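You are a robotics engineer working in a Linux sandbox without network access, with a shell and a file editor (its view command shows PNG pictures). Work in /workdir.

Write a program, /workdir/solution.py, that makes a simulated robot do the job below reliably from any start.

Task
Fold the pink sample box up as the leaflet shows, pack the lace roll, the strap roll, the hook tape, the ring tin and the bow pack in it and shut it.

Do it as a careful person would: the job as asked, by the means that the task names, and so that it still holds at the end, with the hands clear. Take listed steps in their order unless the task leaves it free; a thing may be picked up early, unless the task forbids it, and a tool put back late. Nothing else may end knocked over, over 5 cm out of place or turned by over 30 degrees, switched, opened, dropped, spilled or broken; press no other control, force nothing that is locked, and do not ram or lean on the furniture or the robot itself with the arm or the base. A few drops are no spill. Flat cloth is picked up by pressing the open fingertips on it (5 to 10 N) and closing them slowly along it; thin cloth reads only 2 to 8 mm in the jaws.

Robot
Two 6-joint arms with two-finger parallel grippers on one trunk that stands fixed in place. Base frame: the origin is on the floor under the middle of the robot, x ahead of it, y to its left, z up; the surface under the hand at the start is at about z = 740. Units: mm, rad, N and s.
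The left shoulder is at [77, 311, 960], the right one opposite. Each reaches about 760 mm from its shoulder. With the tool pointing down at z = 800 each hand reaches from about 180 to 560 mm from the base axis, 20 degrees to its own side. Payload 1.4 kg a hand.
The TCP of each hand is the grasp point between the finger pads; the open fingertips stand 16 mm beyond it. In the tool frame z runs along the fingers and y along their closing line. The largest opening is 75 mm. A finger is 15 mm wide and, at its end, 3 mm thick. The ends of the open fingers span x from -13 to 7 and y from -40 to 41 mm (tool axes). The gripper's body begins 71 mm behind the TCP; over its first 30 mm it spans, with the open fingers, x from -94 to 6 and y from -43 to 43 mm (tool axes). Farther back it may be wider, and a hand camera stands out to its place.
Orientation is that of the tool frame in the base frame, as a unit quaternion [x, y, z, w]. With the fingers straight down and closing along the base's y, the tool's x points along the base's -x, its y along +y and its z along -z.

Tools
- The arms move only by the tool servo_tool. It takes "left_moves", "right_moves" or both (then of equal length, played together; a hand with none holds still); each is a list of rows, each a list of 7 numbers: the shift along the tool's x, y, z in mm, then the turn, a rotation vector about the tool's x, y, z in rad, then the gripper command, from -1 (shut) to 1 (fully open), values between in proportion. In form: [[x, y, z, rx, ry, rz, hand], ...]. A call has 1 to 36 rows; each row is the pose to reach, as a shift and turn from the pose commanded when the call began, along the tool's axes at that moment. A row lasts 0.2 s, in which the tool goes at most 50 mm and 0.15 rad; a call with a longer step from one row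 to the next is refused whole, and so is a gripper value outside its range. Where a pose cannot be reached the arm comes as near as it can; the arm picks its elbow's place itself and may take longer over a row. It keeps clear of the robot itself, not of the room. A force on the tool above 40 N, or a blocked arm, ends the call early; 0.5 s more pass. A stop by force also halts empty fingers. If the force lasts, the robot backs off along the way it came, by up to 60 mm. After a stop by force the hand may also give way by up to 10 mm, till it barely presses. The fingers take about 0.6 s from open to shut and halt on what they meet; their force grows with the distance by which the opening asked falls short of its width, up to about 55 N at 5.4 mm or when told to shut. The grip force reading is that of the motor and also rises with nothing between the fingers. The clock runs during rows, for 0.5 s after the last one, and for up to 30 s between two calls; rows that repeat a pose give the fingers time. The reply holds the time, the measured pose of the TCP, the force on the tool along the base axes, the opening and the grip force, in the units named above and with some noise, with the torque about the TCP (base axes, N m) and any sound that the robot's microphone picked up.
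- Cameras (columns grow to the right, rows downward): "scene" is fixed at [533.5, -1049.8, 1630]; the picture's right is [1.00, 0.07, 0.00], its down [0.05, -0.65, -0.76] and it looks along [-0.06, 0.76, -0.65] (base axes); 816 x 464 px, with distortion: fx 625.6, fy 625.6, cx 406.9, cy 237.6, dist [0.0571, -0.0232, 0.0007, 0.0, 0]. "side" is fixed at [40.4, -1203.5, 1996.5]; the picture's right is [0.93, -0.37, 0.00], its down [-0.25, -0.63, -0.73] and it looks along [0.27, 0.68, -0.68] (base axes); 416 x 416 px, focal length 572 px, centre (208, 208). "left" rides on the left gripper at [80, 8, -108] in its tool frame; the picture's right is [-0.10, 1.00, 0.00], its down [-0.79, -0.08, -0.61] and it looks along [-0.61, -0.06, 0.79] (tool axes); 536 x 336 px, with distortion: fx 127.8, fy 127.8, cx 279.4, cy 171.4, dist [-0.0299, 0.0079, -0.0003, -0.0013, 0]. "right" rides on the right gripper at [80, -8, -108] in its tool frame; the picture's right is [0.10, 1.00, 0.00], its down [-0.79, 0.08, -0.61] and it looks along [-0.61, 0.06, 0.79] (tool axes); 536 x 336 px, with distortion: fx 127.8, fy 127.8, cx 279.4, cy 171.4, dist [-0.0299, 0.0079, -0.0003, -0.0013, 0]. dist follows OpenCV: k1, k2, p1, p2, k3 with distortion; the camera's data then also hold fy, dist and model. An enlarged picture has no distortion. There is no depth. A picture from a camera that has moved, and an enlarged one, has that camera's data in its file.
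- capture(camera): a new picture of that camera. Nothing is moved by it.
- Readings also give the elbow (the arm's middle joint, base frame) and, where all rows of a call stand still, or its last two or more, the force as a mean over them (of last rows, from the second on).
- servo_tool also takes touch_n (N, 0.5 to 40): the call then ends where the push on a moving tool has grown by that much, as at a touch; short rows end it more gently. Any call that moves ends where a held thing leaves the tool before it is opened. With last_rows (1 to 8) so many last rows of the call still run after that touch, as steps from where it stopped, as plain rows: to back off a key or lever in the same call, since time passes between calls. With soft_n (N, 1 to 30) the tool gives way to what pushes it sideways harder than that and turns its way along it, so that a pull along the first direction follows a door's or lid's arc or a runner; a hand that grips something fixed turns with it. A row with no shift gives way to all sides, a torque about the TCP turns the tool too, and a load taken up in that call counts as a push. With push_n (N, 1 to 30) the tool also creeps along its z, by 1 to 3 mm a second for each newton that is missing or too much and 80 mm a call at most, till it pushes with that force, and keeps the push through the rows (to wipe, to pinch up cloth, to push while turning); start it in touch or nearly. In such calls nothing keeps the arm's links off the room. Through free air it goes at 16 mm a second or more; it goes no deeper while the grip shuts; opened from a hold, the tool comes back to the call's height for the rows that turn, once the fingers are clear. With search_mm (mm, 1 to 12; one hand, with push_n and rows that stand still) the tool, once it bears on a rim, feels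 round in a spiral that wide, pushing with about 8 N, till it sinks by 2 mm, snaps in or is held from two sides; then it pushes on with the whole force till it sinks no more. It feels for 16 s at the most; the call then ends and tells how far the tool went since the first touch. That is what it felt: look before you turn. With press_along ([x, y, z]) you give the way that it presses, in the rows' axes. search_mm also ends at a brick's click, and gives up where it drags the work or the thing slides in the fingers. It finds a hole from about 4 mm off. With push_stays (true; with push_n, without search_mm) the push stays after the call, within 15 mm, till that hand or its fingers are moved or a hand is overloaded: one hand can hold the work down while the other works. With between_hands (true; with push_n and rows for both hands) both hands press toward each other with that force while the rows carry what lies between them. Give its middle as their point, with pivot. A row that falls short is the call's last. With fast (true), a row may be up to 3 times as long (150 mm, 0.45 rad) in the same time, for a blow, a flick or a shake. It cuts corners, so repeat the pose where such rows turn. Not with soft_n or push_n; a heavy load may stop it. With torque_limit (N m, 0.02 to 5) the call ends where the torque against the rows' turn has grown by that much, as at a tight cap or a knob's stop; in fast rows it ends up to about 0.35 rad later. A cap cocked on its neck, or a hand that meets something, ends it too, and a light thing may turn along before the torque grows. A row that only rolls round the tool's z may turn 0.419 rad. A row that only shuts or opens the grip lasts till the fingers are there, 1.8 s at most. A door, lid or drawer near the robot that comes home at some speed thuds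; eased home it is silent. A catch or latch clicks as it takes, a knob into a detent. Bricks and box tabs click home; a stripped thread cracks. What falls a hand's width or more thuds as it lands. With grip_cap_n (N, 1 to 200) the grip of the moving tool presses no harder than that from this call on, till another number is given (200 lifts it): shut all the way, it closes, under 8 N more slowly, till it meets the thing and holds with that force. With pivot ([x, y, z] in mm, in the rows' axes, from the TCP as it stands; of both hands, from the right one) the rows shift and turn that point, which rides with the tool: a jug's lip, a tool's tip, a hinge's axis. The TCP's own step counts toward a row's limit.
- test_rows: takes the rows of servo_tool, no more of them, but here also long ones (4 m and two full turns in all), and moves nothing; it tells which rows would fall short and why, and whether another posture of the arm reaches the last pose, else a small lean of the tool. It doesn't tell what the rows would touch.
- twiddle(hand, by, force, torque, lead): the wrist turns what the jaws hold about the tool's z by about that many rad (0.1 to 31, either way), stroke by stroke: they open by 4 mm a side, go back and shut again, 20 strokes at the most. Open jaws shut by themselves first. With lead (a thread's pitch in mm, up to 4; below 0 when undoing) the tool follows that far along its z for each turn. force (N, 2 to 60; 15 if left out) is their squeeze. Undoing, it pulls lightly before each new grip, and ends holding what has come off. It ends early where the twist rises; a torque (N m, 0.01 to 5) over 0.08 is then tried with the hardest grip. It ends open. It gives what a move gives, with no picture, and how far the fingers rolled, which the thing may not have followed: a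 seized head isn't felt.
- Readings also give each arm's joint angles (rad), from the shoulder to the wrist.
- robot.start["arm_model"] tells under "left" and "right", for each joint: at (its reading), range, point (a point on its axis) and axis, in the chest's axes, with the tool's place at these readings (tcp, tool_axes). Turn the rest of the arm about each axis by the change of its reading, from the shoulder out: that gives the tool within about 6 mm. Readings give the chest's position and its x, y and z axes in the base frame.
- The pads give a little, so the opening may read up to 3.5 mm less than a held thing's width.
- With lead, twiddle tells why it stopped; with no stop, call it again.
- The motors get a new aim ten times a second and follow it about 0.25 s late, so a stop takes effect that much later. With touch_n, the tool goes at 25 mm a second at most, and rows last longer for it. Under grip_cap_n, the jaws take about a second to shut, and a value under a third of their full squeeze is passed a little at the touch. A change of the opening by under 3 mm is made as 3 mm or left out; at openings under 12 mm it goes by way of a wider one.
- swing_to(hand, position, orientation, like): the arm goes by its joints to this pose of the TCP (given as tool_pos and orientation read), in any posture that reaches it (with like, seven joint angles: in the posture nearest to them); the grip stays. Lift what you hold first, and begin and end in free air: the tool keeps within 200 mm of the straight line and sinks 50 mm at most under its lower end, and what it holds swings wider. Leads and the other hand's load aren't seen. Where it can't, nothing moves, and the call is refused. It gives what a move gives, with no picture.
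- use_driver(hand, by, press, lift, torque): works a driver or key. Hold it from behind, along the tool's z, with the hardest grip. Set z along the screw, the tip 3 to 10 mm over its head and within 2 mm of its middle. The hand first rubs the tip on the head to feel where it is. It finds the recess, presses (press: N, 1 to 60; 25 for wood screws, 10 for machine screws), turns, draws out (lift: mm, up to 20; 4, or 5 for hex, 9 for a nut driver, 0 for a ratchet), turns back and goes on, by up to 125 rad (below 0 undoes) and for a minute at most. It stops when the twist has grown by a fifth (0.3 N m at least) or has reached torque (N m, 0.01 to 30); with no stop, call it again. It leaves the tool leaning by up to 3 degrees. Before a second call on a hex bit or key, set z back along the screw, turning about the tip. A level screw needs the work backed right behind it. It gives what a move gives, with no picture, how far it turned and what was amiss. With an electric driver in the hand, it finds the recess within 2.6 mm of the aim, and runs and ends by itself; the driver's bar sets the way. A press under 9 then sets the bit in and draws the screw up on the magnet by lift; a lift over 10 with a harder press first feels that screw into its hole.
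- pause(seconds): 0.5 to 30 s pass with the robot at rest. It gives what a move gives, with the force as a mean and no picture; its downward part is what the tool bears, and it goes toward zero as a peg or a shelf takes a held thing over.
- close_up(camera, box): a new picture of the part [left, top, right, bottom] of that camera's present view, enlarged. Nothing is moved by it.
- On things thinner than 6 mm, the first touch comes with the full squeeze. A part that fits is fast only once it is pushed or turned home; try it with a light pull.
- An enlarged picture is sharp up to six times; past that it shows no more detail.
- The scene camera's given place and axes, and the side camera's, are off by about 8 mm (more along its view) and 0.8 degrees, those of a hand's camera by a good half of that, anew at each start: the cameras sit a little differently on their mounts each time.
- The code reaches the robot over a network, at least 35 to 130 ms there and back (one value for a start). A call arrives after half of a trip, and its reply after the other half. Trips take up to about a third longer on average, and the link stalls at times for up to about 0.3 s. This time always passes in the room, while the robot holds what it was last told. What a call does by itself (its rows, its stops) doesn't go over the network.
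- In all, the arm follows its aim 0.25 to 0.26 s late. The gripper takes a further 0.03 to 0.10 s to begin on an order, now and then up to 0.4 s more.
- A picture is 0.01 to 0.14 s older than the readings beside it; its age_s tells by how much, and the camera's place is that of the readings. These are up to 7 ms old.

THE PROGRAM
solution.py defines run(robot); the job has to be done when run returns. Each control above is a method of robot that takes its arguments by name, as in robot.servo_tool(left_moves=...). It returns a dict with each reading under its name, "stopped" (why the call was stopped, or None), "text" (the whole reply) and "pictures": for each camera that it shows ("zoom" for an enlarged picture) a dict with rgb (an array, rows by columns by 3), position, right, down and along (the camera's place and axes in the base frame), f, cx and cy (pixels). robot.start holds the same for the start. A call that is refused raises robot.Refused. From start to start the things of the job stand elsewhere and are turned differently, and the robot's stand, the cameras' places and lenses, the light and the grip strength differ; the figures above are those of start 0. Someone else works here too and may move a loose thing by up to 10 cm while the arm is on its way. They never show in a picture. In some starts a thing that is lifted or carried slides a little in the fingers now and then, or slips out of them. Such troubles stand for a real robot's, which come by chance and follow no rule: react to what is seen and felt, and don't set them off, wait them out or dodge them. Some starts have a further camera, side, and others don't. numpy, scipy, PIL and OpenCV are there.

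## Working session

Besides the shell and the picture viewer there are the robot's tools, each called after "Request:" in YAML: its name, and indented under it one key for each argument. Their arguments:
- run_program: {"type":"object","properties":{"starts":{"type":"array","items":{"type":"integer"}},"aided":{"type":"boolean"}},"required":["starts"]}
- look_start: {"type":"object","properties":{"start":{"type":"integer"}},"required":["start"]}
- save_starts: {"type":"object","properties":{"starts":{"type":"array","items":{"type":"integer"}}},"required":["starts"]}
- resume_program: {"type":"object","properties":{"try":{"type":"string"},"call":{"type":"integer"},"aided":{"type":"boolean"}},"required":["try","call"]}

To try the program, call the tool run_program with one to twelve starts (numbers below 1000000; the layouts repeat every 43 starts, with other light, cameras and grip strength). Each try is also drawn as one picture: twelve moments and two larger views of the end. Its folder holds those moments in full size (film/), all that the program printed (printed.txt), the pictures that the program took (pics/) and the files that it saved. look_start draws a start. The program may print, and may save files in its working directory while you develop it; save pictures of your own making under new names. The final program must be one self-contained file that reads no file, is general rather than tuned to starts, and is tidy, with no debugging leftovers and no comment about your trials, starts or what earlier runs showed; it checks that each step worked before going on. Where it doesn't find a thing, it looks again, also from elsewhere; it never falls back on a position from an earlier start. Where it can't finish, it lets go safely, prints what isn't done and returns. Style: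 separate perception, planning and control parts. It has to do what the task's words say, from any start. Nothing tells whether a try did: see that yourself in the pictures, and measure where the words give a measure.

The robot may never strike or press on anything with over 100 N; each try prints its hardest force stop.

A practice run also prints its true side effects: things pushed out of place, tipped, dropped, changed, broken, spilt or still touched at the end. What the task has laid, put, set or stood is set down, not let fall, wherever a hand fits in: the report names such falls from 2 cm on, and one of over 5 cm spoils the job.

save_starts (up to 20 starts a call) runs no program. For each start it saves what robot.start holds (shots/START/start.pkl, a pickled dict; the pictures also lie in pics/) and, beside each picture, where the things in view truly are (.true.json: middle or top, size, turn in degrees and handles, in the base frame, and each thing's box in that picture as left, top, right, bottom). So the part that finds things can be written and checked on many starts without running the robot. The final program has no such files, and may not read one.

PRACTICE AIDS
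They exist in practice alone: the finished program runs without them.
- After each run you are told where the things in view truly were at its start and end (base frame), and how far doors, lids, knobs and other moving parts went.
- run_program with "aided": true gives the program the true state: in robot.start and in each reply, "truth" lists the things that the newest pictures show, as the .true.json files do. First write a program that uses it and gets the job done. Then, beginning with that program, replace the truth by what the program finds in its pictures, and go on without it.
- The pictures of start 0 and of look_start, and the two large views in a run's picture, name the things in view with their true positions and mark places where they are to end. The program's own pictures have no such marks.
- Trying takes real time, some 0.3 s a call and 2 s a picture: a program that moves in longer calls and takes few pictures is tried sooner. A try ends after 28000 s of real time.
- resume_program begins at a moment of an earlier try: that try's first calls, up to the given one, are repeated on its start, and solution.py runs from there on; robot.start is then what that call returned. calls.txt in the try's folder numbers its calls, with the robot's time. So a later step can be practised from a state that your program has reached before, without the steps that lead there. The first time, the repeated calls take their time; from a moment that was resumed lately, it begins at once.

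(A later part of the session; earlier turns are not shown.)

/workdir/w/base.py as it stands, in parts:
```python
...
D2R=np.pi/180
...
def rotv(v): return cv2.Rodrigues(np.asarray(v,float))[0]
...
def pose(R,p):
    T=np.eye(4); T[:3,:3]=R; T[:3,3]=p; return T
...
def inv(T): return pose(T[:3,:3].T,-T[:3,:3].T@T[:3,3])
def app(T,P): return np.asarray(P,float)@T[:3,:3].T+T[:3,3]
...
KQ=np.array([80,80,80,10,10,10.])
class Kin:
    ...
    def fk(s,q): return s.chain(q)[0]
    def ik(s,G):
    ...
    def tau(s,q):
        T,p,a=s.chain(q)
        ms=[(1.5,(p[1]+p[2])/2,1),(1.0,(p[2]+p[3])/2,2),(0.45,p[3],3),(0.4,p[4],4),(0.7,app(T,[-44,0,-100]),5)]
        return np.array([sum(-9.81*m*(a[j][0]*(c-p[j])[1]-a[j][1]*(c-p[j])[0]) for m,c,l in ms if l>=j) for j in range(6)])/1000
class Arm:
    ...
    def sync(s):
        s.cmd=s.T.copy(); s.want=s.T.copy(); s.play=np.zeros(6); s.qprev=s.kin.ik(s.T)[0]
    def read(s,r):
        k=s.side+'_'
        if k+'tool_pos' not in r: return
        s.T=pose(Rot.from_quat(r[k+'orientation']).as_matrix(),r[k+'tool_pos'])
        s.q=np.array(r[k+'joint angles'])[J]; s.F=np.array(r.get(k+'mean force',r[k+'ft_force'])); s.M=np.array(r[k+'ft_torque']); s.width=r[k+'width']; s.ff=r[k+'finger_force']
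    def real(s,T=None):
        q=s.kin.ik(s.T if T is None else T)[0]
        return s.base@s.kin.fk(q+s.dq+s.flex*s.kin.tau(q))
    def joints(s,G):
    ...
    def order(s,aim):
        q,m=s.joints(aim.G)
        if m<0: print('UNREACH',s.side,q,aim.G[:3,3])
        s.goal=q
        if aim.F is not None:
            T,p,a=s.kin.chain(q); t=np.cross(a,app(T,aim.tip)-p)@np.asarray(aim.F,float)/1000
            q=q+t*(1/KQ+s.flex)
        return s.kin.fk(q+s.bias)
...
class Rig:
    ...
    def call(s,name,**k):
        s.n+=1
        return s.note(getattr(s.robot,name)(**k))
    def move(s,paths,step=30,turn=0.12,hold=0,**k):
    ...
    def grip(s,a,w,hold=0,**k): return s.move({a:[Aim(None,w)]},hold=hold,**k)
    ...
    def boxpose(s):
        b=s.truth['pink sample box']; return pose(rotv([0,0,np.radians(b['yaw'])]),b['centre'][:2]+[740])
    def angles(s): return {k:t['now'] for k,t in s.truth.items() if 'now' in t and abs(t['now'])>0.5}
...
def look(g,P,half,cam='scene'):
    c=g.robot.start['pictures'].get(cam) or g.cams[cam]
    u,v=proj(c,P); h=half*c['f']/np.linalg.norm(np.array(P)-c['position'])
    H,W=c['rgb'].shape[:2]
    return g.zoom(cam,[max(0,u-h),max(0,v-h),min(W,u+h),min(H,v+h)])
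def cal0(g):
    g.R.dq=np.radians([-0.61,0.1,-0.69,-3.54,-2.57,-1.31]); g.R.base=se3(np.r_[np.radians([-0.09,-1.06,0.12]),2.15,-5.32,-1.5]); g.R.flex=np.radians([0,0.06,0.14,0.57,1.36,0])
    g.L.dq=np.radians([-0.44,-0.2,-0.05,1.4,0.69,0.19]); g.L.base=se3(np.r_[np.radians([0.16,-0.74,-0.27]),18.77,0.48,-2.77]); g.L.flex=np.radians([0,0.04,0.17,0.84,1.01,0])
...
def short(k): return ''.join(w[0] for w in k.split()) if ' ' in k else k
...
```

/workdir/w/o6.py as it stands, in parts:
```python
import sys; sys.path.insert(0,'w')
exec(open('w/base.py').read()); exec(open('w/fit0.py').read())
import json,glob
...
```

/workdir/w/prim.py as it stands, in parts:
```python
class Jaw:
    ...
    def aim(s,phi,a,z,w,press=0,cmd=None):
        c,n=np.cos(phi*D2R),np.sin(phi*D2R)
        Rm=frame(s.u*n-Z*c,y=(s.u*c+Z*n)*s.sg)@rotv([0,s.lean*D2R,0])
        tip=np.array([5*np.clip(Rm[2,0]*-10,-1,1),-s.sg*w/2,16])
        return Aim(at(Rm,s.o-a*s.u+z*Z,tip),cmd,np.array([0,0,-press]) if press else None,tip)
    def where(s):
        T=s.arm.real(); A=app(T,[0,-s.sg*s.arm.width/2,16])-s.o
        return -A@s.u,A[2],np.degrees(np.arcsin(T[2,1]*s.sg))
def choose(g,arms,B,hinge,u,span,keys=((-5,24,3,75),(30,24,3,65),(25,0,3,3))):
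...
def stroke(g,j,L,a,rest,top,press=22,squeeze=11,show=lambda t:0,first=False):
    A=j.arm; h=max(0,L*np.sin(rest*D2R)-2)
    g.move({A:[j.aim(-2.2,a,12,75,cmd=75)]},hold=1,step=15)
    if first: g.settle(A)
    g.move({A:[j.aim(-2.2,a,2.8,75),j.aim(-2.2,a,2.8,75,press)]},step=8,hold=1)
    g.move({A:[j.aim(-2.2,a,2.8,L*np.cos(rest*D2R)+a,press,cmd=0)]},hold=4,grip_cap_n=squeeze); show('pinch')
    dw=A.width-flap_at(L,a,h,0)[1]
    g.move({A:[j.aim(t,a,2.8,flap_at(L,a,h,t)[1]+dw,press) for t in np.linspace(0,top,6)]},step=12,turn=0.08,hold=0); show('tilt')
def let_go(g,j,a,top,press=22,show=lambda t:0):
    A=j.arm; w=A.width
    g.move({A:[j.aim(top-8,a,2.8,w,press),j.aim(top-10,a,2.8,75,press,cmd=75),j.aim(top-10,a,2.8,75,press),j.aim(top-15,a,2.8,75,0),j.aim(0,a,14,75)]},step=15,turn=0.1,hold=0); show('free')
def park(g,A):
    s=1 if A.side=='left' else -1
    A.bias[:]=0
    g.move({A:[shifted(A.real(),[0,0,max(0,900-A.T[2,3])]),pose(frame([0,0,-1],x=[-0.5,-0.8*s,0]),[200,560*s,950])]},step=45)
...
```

View /workdir/w/m.png

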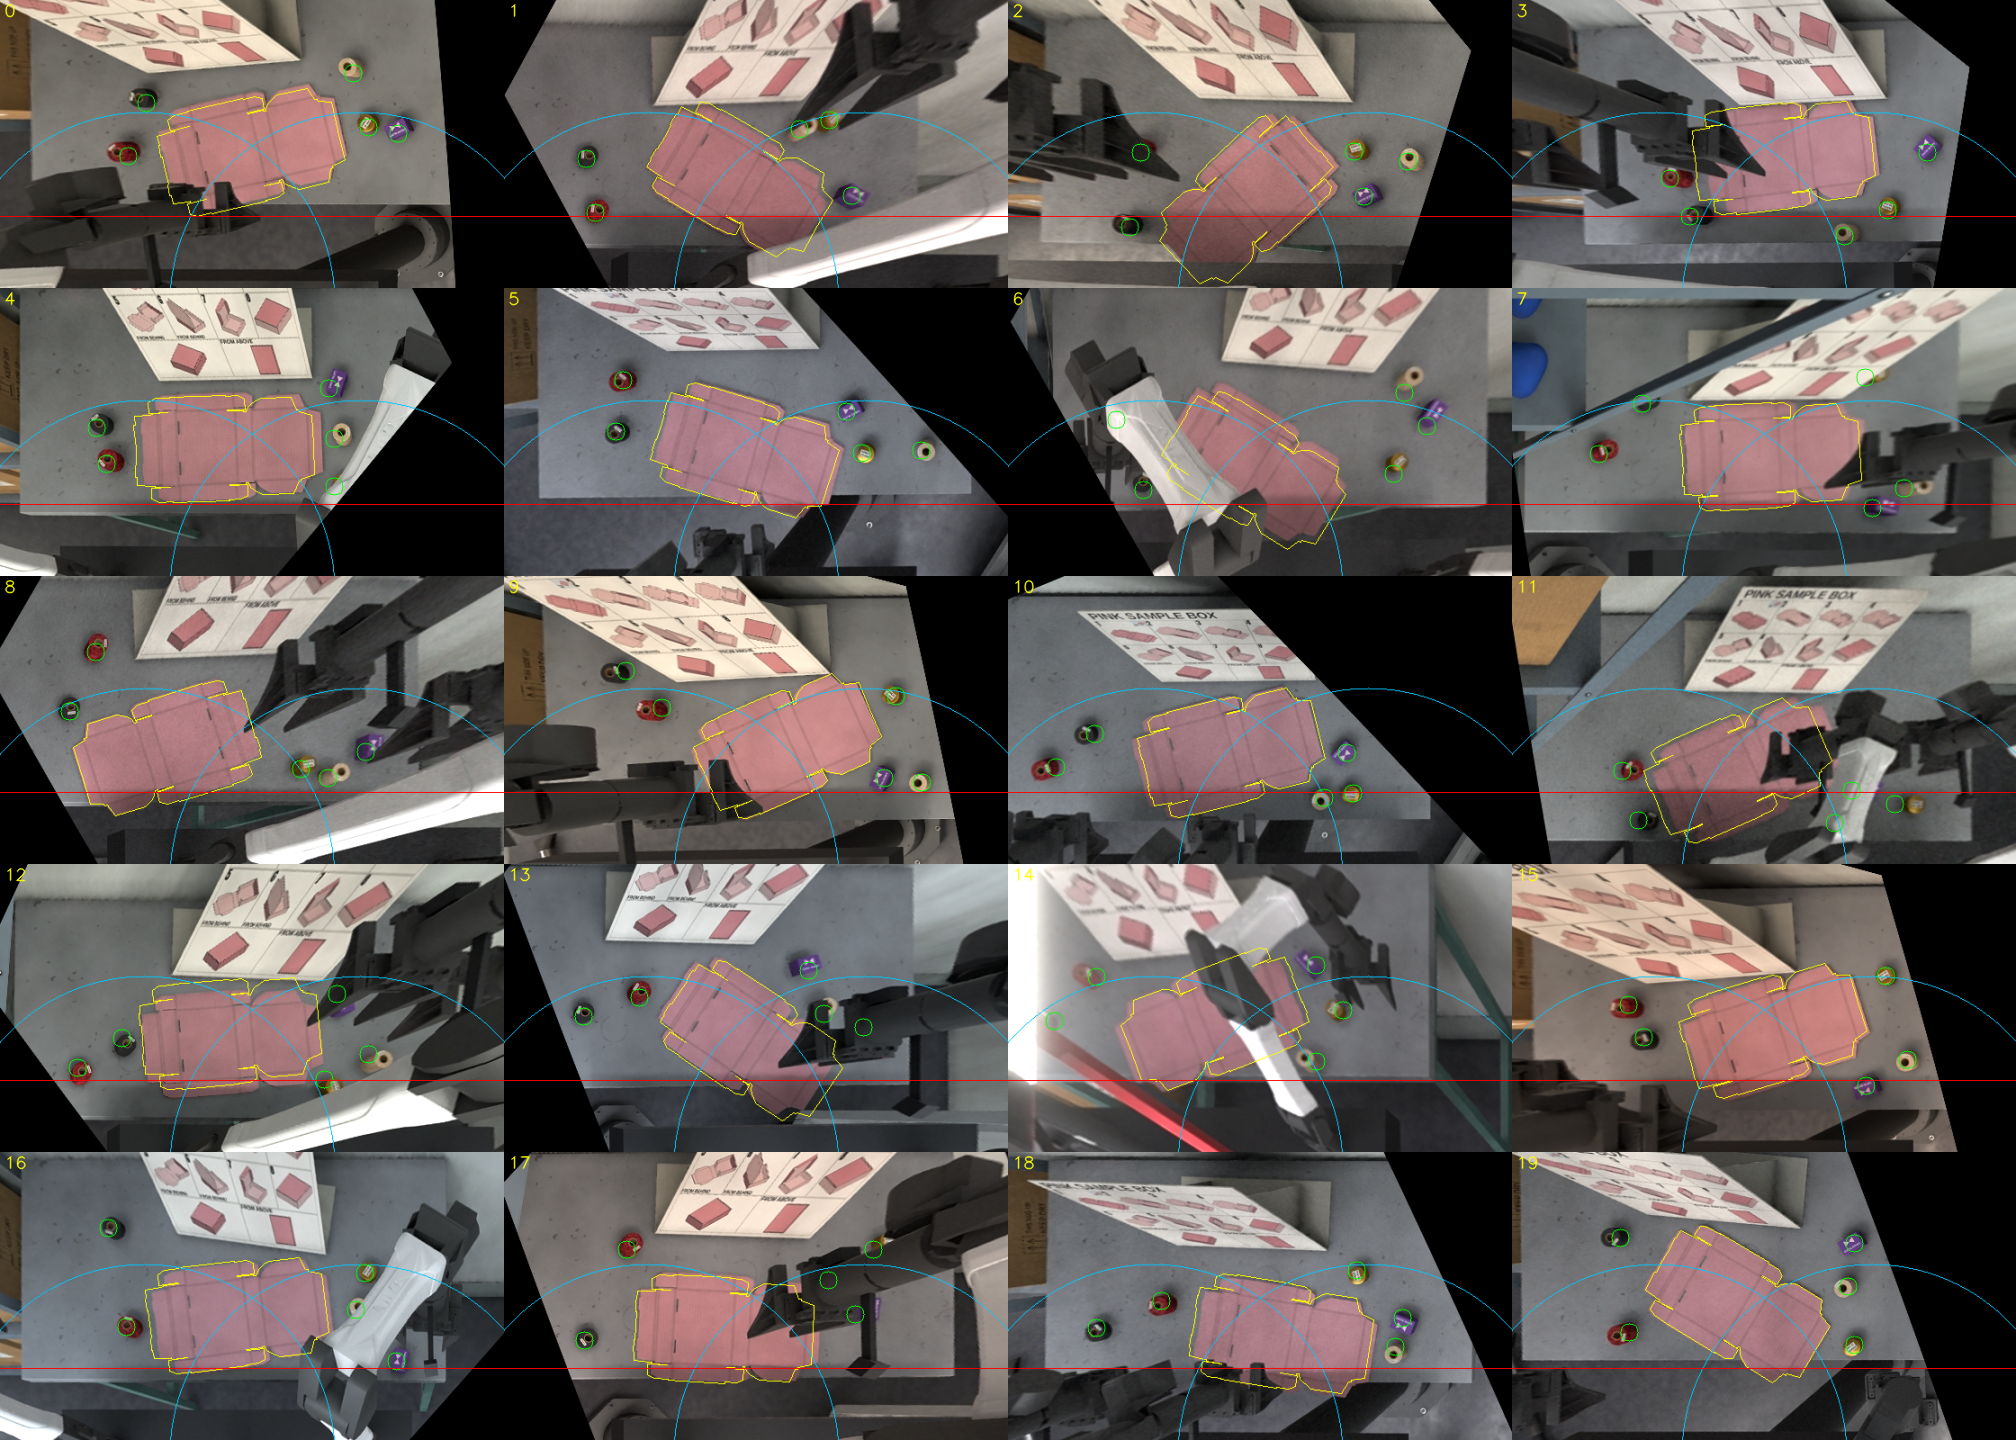

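```bash
cd /workdir; python3 - <<'E'
s=open('w/base.py').read()
s=s.replace('''        q=s.kin.ik(s.T if T is None else T)[0]
        return s.base@s.kin.fk(q+s.dq+s.flex*s.kin.tau(q))''','''        q=s.kin.ik(s.T if T is None else T)[0]
        return s.base@s.kin.fk(q+s.dq+s.flex*s.kin.tau(q)-s.load*s.flex)''')
s=s.replace("        s.goal=q\n","        s.goal=q; s.load=np.zeros(6)\n").replace("            q=q+t*(1/KQ+s.flex)","            q=q+t*(1/KQ+s.flex); s.load=t")
s=s.replace("s.cmd=s.T.copy(); s.want","s.load=np.zeros(6); s.cmd=s.T.copy(); s.want")
open('w/base.py','w').write(s)
E
cat >> w/prim.py <<'E'
def shower(g,j,B):
    def show(tag):
        look(g,j.o+Z*15,90); b=g.truth['pink sample box']; A=j.arm
        print(g.n,tag,np.round(j.where(),1),'F',(B[:3,:3].T@A.F).round(),'w',A.width,A.ff,{short(k):v for k,v in g.angles().items() if abs(v)>3},app(inv(B),b['centre']).round(),b['yaw'])
    return show
def fold_flap(g,arms,hinge,u,L,span,slide=None,over=True):
    B=g.boxpose(); u=np.array(u,float); hinge=np.array(hinge,float)
    j=choose(g,arms,B,hinge,u,span); A=j.arm; show=shower(g,j,B); quiet=lambda t:0
    local=app(inv(B),j.o)
    def again():
        look(g,j.o+Z*15,90); B=g.boxpose(); j.o=app(B,local); j.u=B[:3,:3]@u
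    g.move({A:[j.aim(-2.2,22,90,75,cmd=75)]})
    for rest,top in ((0,26),(16,32)):
        a=min(68-L*np.cos(rest*D2R),L*0.6); stroke(g,j,L,a,rest,top,first=rest==0); let_go(g,j,a,top,show=show); again()
    a=68-L*np.cos(30*D2R); stroke(g,j,L,a,30,34,press=24,squeeze=13)
    g.move({A:[j.aim(34,a,2.8,a*0.83+2,24)]},hold=3,step=8); show('flush')
    if slide is not None:
        again(); g.move({A:[j.aim(34,2,2.8,3,0),j.aim(-5,1.5,4,3)]},step=10,turn=0.08,hold=1); again(); show('upright')
        G=A.real(); g.move({A:[slide@inv(g.boxpose())@G]},step=8,hold=1); show('slid')
        g.grip(A,75,hold=3); again(); g.move({A:[j.aim(0,38,14,75)]})
    else: let_go(g,j,a,34,show=show); again()
    if over:
        a=L+2
        g.move({A:[j.aim(0,a,14,75),j.aim(2,a,2.8,75),j.aim(2,a,2.8,75,26),j.aim(20,a,2.8,a,26,cmd=0)]},hold=3,step=10,turn=0.08,grip_cap_n=17)
        g.move({A:[j.aim(34,a,2.8,a*0.55,26)]},hold=4,step=10,turn=0.08); show('over')
        g.call('pause',seconds=10); show('held'); let_go(g,j,a,34,26,show=show)
    g.move({A:[j.aim(0,38,90,75)]})
E
cat > w/e11.py <<'E'
def run(robot):
    g=Rig(robot); cal0(g); L,R=g.L,g.R
    park(g,R)
    fold_flap(g,[L],[101.5,0,0],[1,0,0],45,(-40,),slide=pose(rotv([0,0,-176*D2R]),[425,85,740]))
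    fold_flap(g,[L],[-101.5,0,0],[-1,0,0],45,(0,30))
E
cat w/base.py w/prim.py w/e11.py > solution.py; python3 w/mock.py 0 | tail -1
```

```text
76 free [45.8 16.8 -0. ] F [-0. -0. -1.] w 75.0 0.1 {} [ 0. -0.  1.] -167.0
```

Request:
run_program:
  starts: [0]
  aided: true

```text
start 0: the program ran to its end; ended at 166 s after 77 calls; force stops 1, the hardest at 50 N; side effects: none; picture: runs/023_start0/film.png
truly, at the start (base frame, mm): pink sample box middle [466.0, 69.0, 741.0], turned -167.0 degrees; lace roll middle [466.0, 343.0, 752.0], turned 137.0 degrees; pink sample box inside top [467.0, 67.0, 743.0], turned -167.0 degrees; strap roll middle [613.0, 293.0, 749.0], turned 169.0 degrees; hook tape middle [696.0, -281.0, 754.0], turned 41.0 degrees; ring tin middle [546.0, -323.0, 750.0], turned -33.0 degrees; bow pack middle [530.0, -407.0, 751.0], turned -65.0 degrees; pink sample box right lid wing middle [400.0, -158.0, 741.0], turned to 0.0 degrees (shut 90.0, open 0.0); pink sample box right back ear middle [368.0, -60.0, 741.0], turned to 0.0 degrees (shut 90.0, open 0.0); pink sample box lid middle [511.0, -130.0, 741.0], turned to 0.0 degrees (shut 90.0, open 0.0); pink sample box lid flap middle [532.0, -222.0, 741.0], turned to 0.0 degrees (shut 90.0, open 0.0); pink sample box back wall middle [489.0, -33.0, 741.0], turned to -0.0 degrees (shut 90.0, open 0.0); pink sample box right side middle [345.0, 41.0, 741.0], turned to 0.0 degrees (shut 90.0, open 0.0); pink sample box inner wall middle [432.0, 220.0, 741.0], turned to 0.0 degrees (shut 90.0, open 0.0); pink sample box left lid wing middle [623.0, -107.0, 741.0], turned to 0.0 degrees (shut 90.0, open 0.0); pink sample box wall top middle [438.0, 196.0,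 741.0], turned to -0.0 degrees (shut 90.0, open 0.0)
truly, at the end (base frame, mm): pink sample box middle [338.0, 68.0, 741.0], turned -169.0 degrees; lace roll middle [466.0, 343.0, 752.0], turned 137.0 degrees; pink sample box inside top [338.0, 66.0, 743.0], turned -169.0 degrees; strap roll middle [613.0, 293.0, 749.0], turned 169.0 degrees; hook tape middle [696.0, -281.0, 754.0], turned 41.0 degrees; ring tin middle [546.0, -323.0, 750.0], turned -33.0 degrees; bow pack middle [530.0, -407.0, 751.0], turned -65.0 degrees; pink sample box left side middle [441.0, 88.0, 764.0], turned to 81.4 degrees (shut 90.0, open 0.0); pink sample box left front ear middle [425.0, 193.0, 763.0], turned to -9.7 degrees (shut 90.0, open 0.0); pink sample box left back ear middle [464.0, -13.0, 763.0], turned to -9.8 degrees (shut 90.0, open 0.0); pink sample box front wall middle [318.0, 170.0, 742.0], turned to 0.1 degrees (shut 90.0, open 0.0); pink sample box wall top middle [313.0, 196.0, 742.0], turned to -0.0 degrees (shut 90.0, open 0.0); pink sample box inner wall middle [308.0, 221.0, 742.0], turned to -0.0 degrees (shut 90.0, open 0.0); pink sample box back wall middle [357.0, -34.0, 742.0], turned to 0.0 degrees (shut 90.0, open 0.0); pink sample box right side middle [234.0, 48.0, 764.0], turned to 79.1 degrees (shut 90.0, open 0.0); pink sample box right front ear middle [213.0, 153.0, 763.0], turned to -2.3 degrees (shut 90.0, open 0.0)
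truly, parts that move: pink sample box right lid wing turns from 90 (shut) to 0 (open) degrees: 0 at the start, 0 to 0 on the way, 0 at the end; pink sample box right back ear turns from 90 (shut) to 0 (open) degrees: 0 at the start, -5 to 0 on the way, -2.8 at the end; pink sample box lid turns from 90 (shut) to 0 (open) degrees: 0 at the start, 0 to 0 on the way, 0 at the end; pink sample box lid flap turns from 90 (shut) to 0 (open) degrees: 0 at the start, 0 to 0 on the way, 0 at the end; pink sample box back wall turns from 90 (shut) to 0 (open) degrees: -0 at the start, -0 to 0.2 on the way, 0 at the end; pink sample box right side turns from 90 (shut) to 0 (open) degrees: 0 at the start, 0 to 137 on the way, 79.1 at the end; pink sample box inner wall turns from 90 (shut) to 0 (open) degrees: 0 at the start, 0 to 0 on the way, -0 at the end; pink sample box left lid wing turns from 90 (shut) to 0 (open) degrees: 0 at the start, 0 to 0 on the way, 0 at the end
choose left -1 -10 -40 0.44
11 free [23.9 16.6 -0.2] F [-0.  2.  0.] w 74.7 0.1 {'rs': 16.7} [ 0. -0.  2.] -167.0
18 free [25.1 17.  -0.1] F [-1.  0. -1.] w 75.0 0.1 {'rs': 33.1} [-6.  1.  2.] -168.0
25 flush [ 6.2 11.3 37.1] F [ 2.  1. 22.] w 3.1 10.1 {'rs': 129.4} [-5.  1.  2.] -168.0
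29 upright [ 0.1  9.5 -4.8] F [-4.  2. -0.] w 2.9 7.8 {'rs': 84.8} [-6.  2.  1.] -168.0
31 slid [-34.7  11.6  -5.4] F [-1.  2. -1.] w 2.9 7.9 {'rs': 83.9} [ 34. -25.   3.] -176.0
37 over [16.2 17.3 39.6] F [ 2.  1. 24.] w 4.6 21.1 {'rbe': -4.7, 'rs': 135.8, 'rfe': -4.6} [ 35. -26.   2.] -176.0
39 held [15.8 17.4 39.7] F [ 0.  2. 25.] w 4.3 20.1 {'rbe': -3.9, 'rs': 135.8, 'rfe': -3.6} [ 35. -26.   2.] -176.0
41 free [48.3 16.7 -0.3] F [-3.  3. -2.] w 75.0 0.0 {'rs': 79.9} [ 32. -25.   2.] -176.0
choose left 1 -10 30 0.32
NOTE 50 ['stopped in row 11 (left hand): the arm was blocked (hand on something outside); the commanded pose is now the measured one']
52 free [30.5 10.  -2.1] F [12. -5.  2.] w 74.5 0.0 {'rs': 79.7, 'ls': 15.1} [12. -3.  2.] -174.0
NOTE 57 ['stopped in row 11 (left hand): the arm was blocked (hand on something outside); the commanded pose is now the measured one']
59 free [39.5  6.1 -3.9] F [ 7. -2.  2.] w 75.0 0.0 {'rs': 79.4, 'ls': 25.9} [33. -1.  2.] -172.0
NOTE 64 ['stopped in row 14 (left hand): the arm was blocked (hand on something outside); the commanded pose is now the measured one']
NOTE 65 ['stopped in row 26 (left hand): the arm was blocked; the commanded pose is now the measured one']
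66 flush [21.2 20.1 36.1] F [-2. -1. 29.] w 20.8 4.4 {'rs': 79.3, 'ls': 80.2} [52.  3.  1.] -171.0
68 free [39.5  4.9 -3.4] F [ 6. -4.  3.] w 74.7 0.1 {'rs': 79.1, 'ls': 57.3} [67.  4.  1.] -170.0
NOTE 71 ['stopped in row 9 (left hand): the arm was blocked (hand on something outside); the commanded pose is now the measured one']
72 over [24.7 22.2 37.6] F [-6.  1. 22.] w 5.5 3.5 {'rs': 79.1, 'lfe': -8.0, 'ls': 128.1, 'lbe': -8.1} [73.  7.  1.] -170.0
74 held [26.  21.1 36.5] F [-0. -2.  4.] w 2.7 13.4 {'rs': 79.1, 'lfe': -8.0, 'ls': 127.4, 'lbe': -8.1} [73.  7.  1.] -170.0
NOTE 75 ['stopped in row 14 (left hand): the force on the tool passed its limit at 50 N (the readings are from after the stop); the commanded pose is now the measured one']
76 free [50.9  7.3 30.2] F [-1. -2.  7.] w 43.9 1.0 {'rs': 79.1, 'lfe': -9.7, 'ls': 93.6, 'lbe': -9.8} [85.  9.  1.] -170.0
```

```bash
cd /workdir; ls; ls w; wc -l w/*.py; cat w/base.py
```

```text
pics
runs
shots
solution.py
start0
w
a.png
base.py
blank.png
cal0.pkl
cam.py
e1.py
e10.py
e11.py
e2.py
e3.py
e4.py
e5.py
e6.py
e7.py
e8.py
e9.py
fit0.py
leaf.png
m.png
mock.py
mont.py
o1.py
o2.py
o3.py
o4.py
o5.py
o6.py
prim.py
v.py
  168 w/base.py
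   12 w/cam.py
   12 w/e1.py
   16 w/e10.py
    5 w/e11.py
   22 w/e2.py
   19 w/e3.py
   15 w/e4.py
   21 w/e5.py
   20 w/e6.py
   24 w/e7.py
   19 w/e8.py
   22 w/e9.py
   55 w/fit0.py
   29 w/mock.py
   13 w/mont.py
   13 w/o1.py
   19 w/o2.py
   41 w/o3.py
   14 w/o4.py
   14 w/o5.py
   25 w/o6.py
   91 w/prim.py
   13 w/v.py
  702 total
import numpy as np, cv2, time, pickle
from scipy.spatial.transform import Rotation as Rot
np.set_printoptions(precision=2,suppress=True,linewidth=200)
D2R=np.pi/180
def unit(v):
    v=np.asarray(v,float); return v/np.linalg.norm(v)
def rotv(v): return cv2.Rodrigues(np.asarray(v,float))[0]
def logr(R): return Rot.from_matrix(R).as_rotvec()
def pose(R,p):
    T=np.eye(4); T[:3,:3]=R; T[:3,3]=p; return T
def se3(x): return pose(rotv(x[:3]),x[3:6])
def inv(T): return pose(T[:3,:3].T,-T[:3,:3].T@T[:3,3])
def app(T,P): return np.asarray(P,float)@T[:3,:3].T+T[:3,3]
def about(axis,point,a):
    R=rotv(np.asarray(axis,float)*a); p=np.asarray(point,float); return pose(R,p-R@p)
def shifted(T,d): return pose(T[:3,:3],T[:3,3]+d)
def frame(z,x=None,y=None):
    z=unit(z)
    if x is not None:
        x=unit(np.asarray(x,float)-z*np.dot(x,z)); y=np.cross(z,x)
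    else:
        y=unit(np.asarray(y,float)-z*np.dot(y,z)); x=np.cross(y,z)
    return np.stack([x,y,z],1)
J=[0,1,3,4,5,6]
KQ=np.array([80,80,80,10,10,10.])
class Kin:
    def __init__(s,start,side):
        m=start['arm_model'][side]
        s.at=np.array(m['at'])[J]; s.range=np.array(m['range'])[J]
        s.pt=np.array(m['point'])[J]+start['chest position']
        s.ax=np.array([unit(m['axis'][j]) for j in J])
        R=Rot.from_matrix(np.array(m['tool_axes']).T).as_matrix()
        s.T0=pose(R,np.array(m['tcp'])+start['chest position'])
        s.sg=np.sign(s.ax[0][2])
        T,p,a=s.chain([0,0,0,0,np.pi/2,0])
        s.o=p[0].copy(); s.sh=p[1]-p[0]; s.l1=np.linalg.norm(p[2]-p[1]); v=p[3]-p[2]; s.l2=np.hypot(v[0],v[2]); s.a2=np.arctan2(v[0],v[2])
        s.l3=p[4][2]-p[3][2]; s.w=app(inv(T),[p[3][0],p[3][1],p[4][2]]); s.Rz=T[:3,:3]; s.s5=np.sign(a[4][0]); s.s6=np.sign(a[5][2])
    def chain(s,q):
        T=np.eye(4); pts=[]; axs=[]
        for j in range(6):
            pts.append(app(T,s.pt[j])); axs.append(T[:3,:3]@s.ax[j])
            T=T@about(s.ax[j],s.pt[j],q[j]-s.at[j])
        return T@s.T0,np.array(pts),np.array(axs)
    def fk(s,q): return s.chain(q)[0]
    def ik(s,G):
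        W=app(G,s.w)-s.o; yaw=np.arctan2(W[1],W[0]); R=rotv([0,0,-yaw])@G[:3,:3]@s.Rz.T
        b=np.arcsin(np.clip(-R[1,2],-1,1)); ph=np.arctan2(R[0,2],R[2,2])%(2*np.pi); g=np.arctan2(R[1,0],R[1,1])
        r=np.hypot(W[0],W[1])-s.sh[0]-s.l3*np.sin(ph); h=W[2]-s.sh[2]-s.l3*np.cos(ph)
        c=(r*r+h*h-s.l1**2-s.l2**2)/(2*s.l1*s.l2); e=np.arccos(np.clip(c,-1,1))
        q2=np.arctan2(r,h)-np.arctan2(s.l2*np.sin(e),s.l1+s.l2*np.cos(e)); q3=e-s.a2
        q=np.array([yaw*s.sg,q2,q3,ph-q2-q3,np.pi/2+b*s.s5,g*s.s6])
        m=min(np.min(q-s.range[:,0]),np.min(s.range[:,1]-q))
        return q,(m if c<1 else min(m,1-c))
    def tau(s,q):
        T,p,a=s.chain(q)
        ms=[(1.5,(p[1]+p[2])/2,1),(1.0,(p[2]+p[3])/2,2),(0.45,p[3],3),(0.4,p[4],4),(0.7,app(T,[-44,0,-100]),5)]
        return np.array([sum(-9.81*m*(a[j][0]*(c-p[j])[1]-a[j][1]*(c-p[j])[0]) for m,c,l in ms if l>=j) for j in range(6)])/1000
class Arm:
    def __init__(s,side,start):
        s.side=side; s.kin=Kin(start,side); s.dq=np.zeros(6); s.flex=np.radians([0,0.05,0.15,0.7,1.1,0]); s.base=np.eye(4)
        s.read(start); s.sync(); s.open=min(75,s.width); s.bias=np.zeros(6)
    def sync(s):
        s.load=np.zeros(6); s.cmd=s.T.copy(); s.want=s.T.copy(); s.play=np.zeros(6); s.qprev=s.kin.ik(s.T)[0]
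    def read(s,r):
        k=s.side+'_'
        if k+'tool_pos' not in r: return
        s.T=pose(Rot.from_quat(r[k+'orientation']).as_matrix(),r[k+'tool_pos'])
        s.q=np.array(r[k+'joint angles'])[J]; s.F=np.array(r.get(k+'mean force',r[k+'ft_force'])); s.M=np.array(r[k+'ft_torque']); s.width=r[k+'width']; s.ff=r[k+'finger_force']
    def real(s,T=None):
        q=s.kin.ik(s.T if T is None else T)[0]
        return s.base@s.kin.fk(q+s.dq+s.flex*s.kin.tau(q)-s.load*s.flex)
    def joints(s,G):
        q,m=s.kin.ik(inv(s.base)@G); q=q-s.dq; q=q-s.flex*s.kin.tau(q)
        return q,(min(np.min(q-s.kin.range[:,0]),np.min(s.kin.range[:,1]-q)) if m>-0.1 else m)
    def order(s,aim):
        q,m=s.joints(aim.G)
        if m<0: print('UNREACH',s.side,q,aim.G[:3,3])
        s.goal=q; s.load=np.zeros(6)
        if aim.F is not None:
            T,p,a=s.kin.chain(q); t=np.cross(a,app(T,aim.tip)-p)@np.asarray(aim.F,float)/1000
            q=q+t*(1/KQ+s.flex); s.load=t
        return s.kin.fk(q+s.bias)
    def lead(s,T):
        q=s.kin.ik(T)[0]; s.play=np.clip(s.play+2*(q-s.qprev),-PLAY,PLAY); s.qprev=q
        return s.kin.fk(q+s.play)
PLAY=np.array([2,5.5,3,3,3.5,2])*1e-3
class Aim:
    def __init__(s,G,width=None,F=None,tip=(0,0,16.)): s.G=G; s.width=width; s.F=F; s.tip=np.array(tip,float)
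def between(A,B,t):
    return pose(A[:3,:3]@rotv(t*logr(A[:3,:3].T@B[:3,:3])),A[:3,3]+t*(B[:3,3]-A[:3,3]))
TIP=np.array([0,0,16.])
def at(Rm,p,tip=TIP): return pose(Rm,np.asarray(p,float)-Rm@tip)
class Rig:
    def __init__(s,robot):
        s.robot=robot; s.L=Arm('left',robot.start) ; s.R=Arm('right',robot.start); s.truth={}; s.note(robot.start); s.n=0
    def note(s,r):
        s.last=r
        for a in (s.L,s.R): a.read(r)
        for t in r.get('truth',[]): s.truth[t['name'].replace('pink sample box ','')]=t
        return r
    def call(s,name,**k):
        s.n+=1
        return s.note(getattr(s.robot,name)(**k))
    def move(s,paths,step=30,turn=0.12,hold=0,**k):
        arms=list(paths); n=len(paths[arms[0]]); seq={a:[] for a in arms}; prev={a:(a.want,a.open) for a in arms}
        for i in range(n):
            nxt={}
            for a in arms:
                aim=paths[a][i]
                if not isinstance(aim,Aim): aim=Aim(aim)
                nxt[a]=(prev[a][0] if aim.G is None else a.order(aim),prev[a][1] if aim.width is None else aim.width); a.aim=aim if aim.G is not None else getattr(a,'aim',None)
            m=max(max(np.linalg.norm(nxt[a][0][:3,3]-prev[a][0][:3,3])/step,np.linalg.norm(logr(prev[a][0][:3,:3].T@nxt[a][0][:3,:3]))/turn) for a in arms)
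            m=max(1,int(np.ceil(m)))
            for a in arms:
                seq[a]+=[(between(prev[a][0],nxt[a][0],(j+1)/m),nxt[a][1]) for j in range(m)]
            prev=nxt
        for a in arms: seq[a]+=[prev[a]]*hold
        for i in range(0,len(seq[arms[0]]),36):
            kw={}; end={}
            for a in arms:
                rows=[]
                for T,w in seq[a][i:i+36]:
                    C=a.lead(T); D=inv(a.cmd)@C; rows.append([float(v) for v in np.r_[D[:3,3],logr(D[:3,:3]),np.clip(w/37.5-1,-1,1)]]); end[a]=(C,T,w)
                kw[a.side+'_moves']=rows
            r=s.call('servo_tool',**kw,**k)
            for a in arms: a.cmd,a.want,a.open=end[a]
            extra=[l for l in r['text'].split('\n') if not l.startswith(('left_','right_','time_s','chest','stops so','left joints','right joints'))]
            if extra: print('NOTE',s.n,extra)
            if r['stopped'] or 'out of reach' in r['text']:
                for a in arms: a.sync()
                return r
        return r
    def settle(s,*arms,tol=0.8,n=3):
        for i in range(n):
            err=[np.linalg.norm(app(a.real(),a.aim.tip)-app(a.aim.G,a.aim.tip))+np.linalg.norm(logr(a.real()[:3,:3].T@a.aim.G[:3,:3]))*50 for a in arms]
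            if max(err)<tol: break
            for a in arms: a.bias=a.bias+0.7*(a.goal-a.kin.ik(a.T)[0])
            s.move({a:[a.aim] for a in arms},hold=2)
    def grip(s,a,w,hold=0,**k): return s.move({a:[Aim(None,w)]},hold=hold,**k)
    def zoom(s,cam,box):
        return s.call('close_up',camera=cam,box=[int(v) for v in box])['pictures']['zoom']
    def boxpose(s):
        b=s.truth['pink sample box']; return pose(rotv([0,0,np.radians(b['yaw'])]),b['centre'][:2]+[740])
    def angles(s): return {k:t['now'] for k,t in s.truth.items() if 'now' in t and abs(t['now'])>0.5}
def proj(c,P):
    P=np.asarray(P,float); sh=P.shape[:-1]; P=P.reshape(-1,3)-np.array(c['position'])
    z=P@np.array(c['along']); x=P@np.array(c['right'])/z; y=P@np.array(c['down'])/z
    if c.get('dist') is not None:
        k1,k2,p1,p2,k3=c['dist']; r2=x*x+y*y; g=1+k1*r2+k2*r2**2+k3*r2**3
        x,y=x*g+2*p1*x*y+p2*(r2+2*x*x), y*g+p1*(r2+2*y*y)+2*p2*x*y
    return np.stack([c['f']*x+c['cx'],c.get('fy',c['f'])*y+c['cy']],-1).reshape(sh+(2,))
def look(g,P,half,cam='scene'):
    c=g.robot.start['pictures'].get(cam) or g.cams[cam]
    u,v=proj(c,P); h=half*c['f']/np.linalg.norm(np.array(P)-c['position'])
    H,W=c['rgb'].shape[:2]
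    return g.zoom(cam,[max(0,u-h),max(0,v-h),min(W,u+h),min(H,v+h)])
def cal0(g):
    g.R.dq=np.radians([-0.61,0.1,-0.69,-3.54,-2.57,-1.31]); g.R.base=se3(np.r_[np.radians([-0.09,-1.06,0.12]),2.15,-5.32,-1.5]); g.R.flex=np.radians([0,0.06,0.14,0.57,1.36,0])
    g.L.dq=np.radians([-0.44,-0.2,-0.05,1.4,0.69,0.19]); g.L.base=se3(np.r_[np.radians([0.16,-0.74,-0.27]),18.77,0.48,-2.77]); g.L.flex=np.radians([0,0.04,0.17,0.84,1.01,0])
Z=np.array([0,0,1.])
def placer(B):
    def P(Rm,x,y,z,F=None,tip=TIP,w=None):
        return Aim(at(B[:3,:3]@Rm,app(B,[x,y,z]),np.array(tip,float)),w,None if F is None else B[:3,:3]@np.array(F,float),tip)
    return P
def short(k): return ''.join(w[0] for w in k.split()) if ' ' in k else k
def rep(g,A,B,tag='',tip=TIP):
    Bi=inv(B); b=g.truth['pink sample box']; T=Bi@A.real()
    print(g.n,tag,'tip',app(T,tip).round(1),'z',T[:3,2].round(2),'F',(Bi[:3,:3]@A.F).round(1),'w',A.width,A.ff,{short(k):v for k,v in g.angles().items()},app(Bi,b['centre']).round(),b['yaw'],b['tilt'])
```

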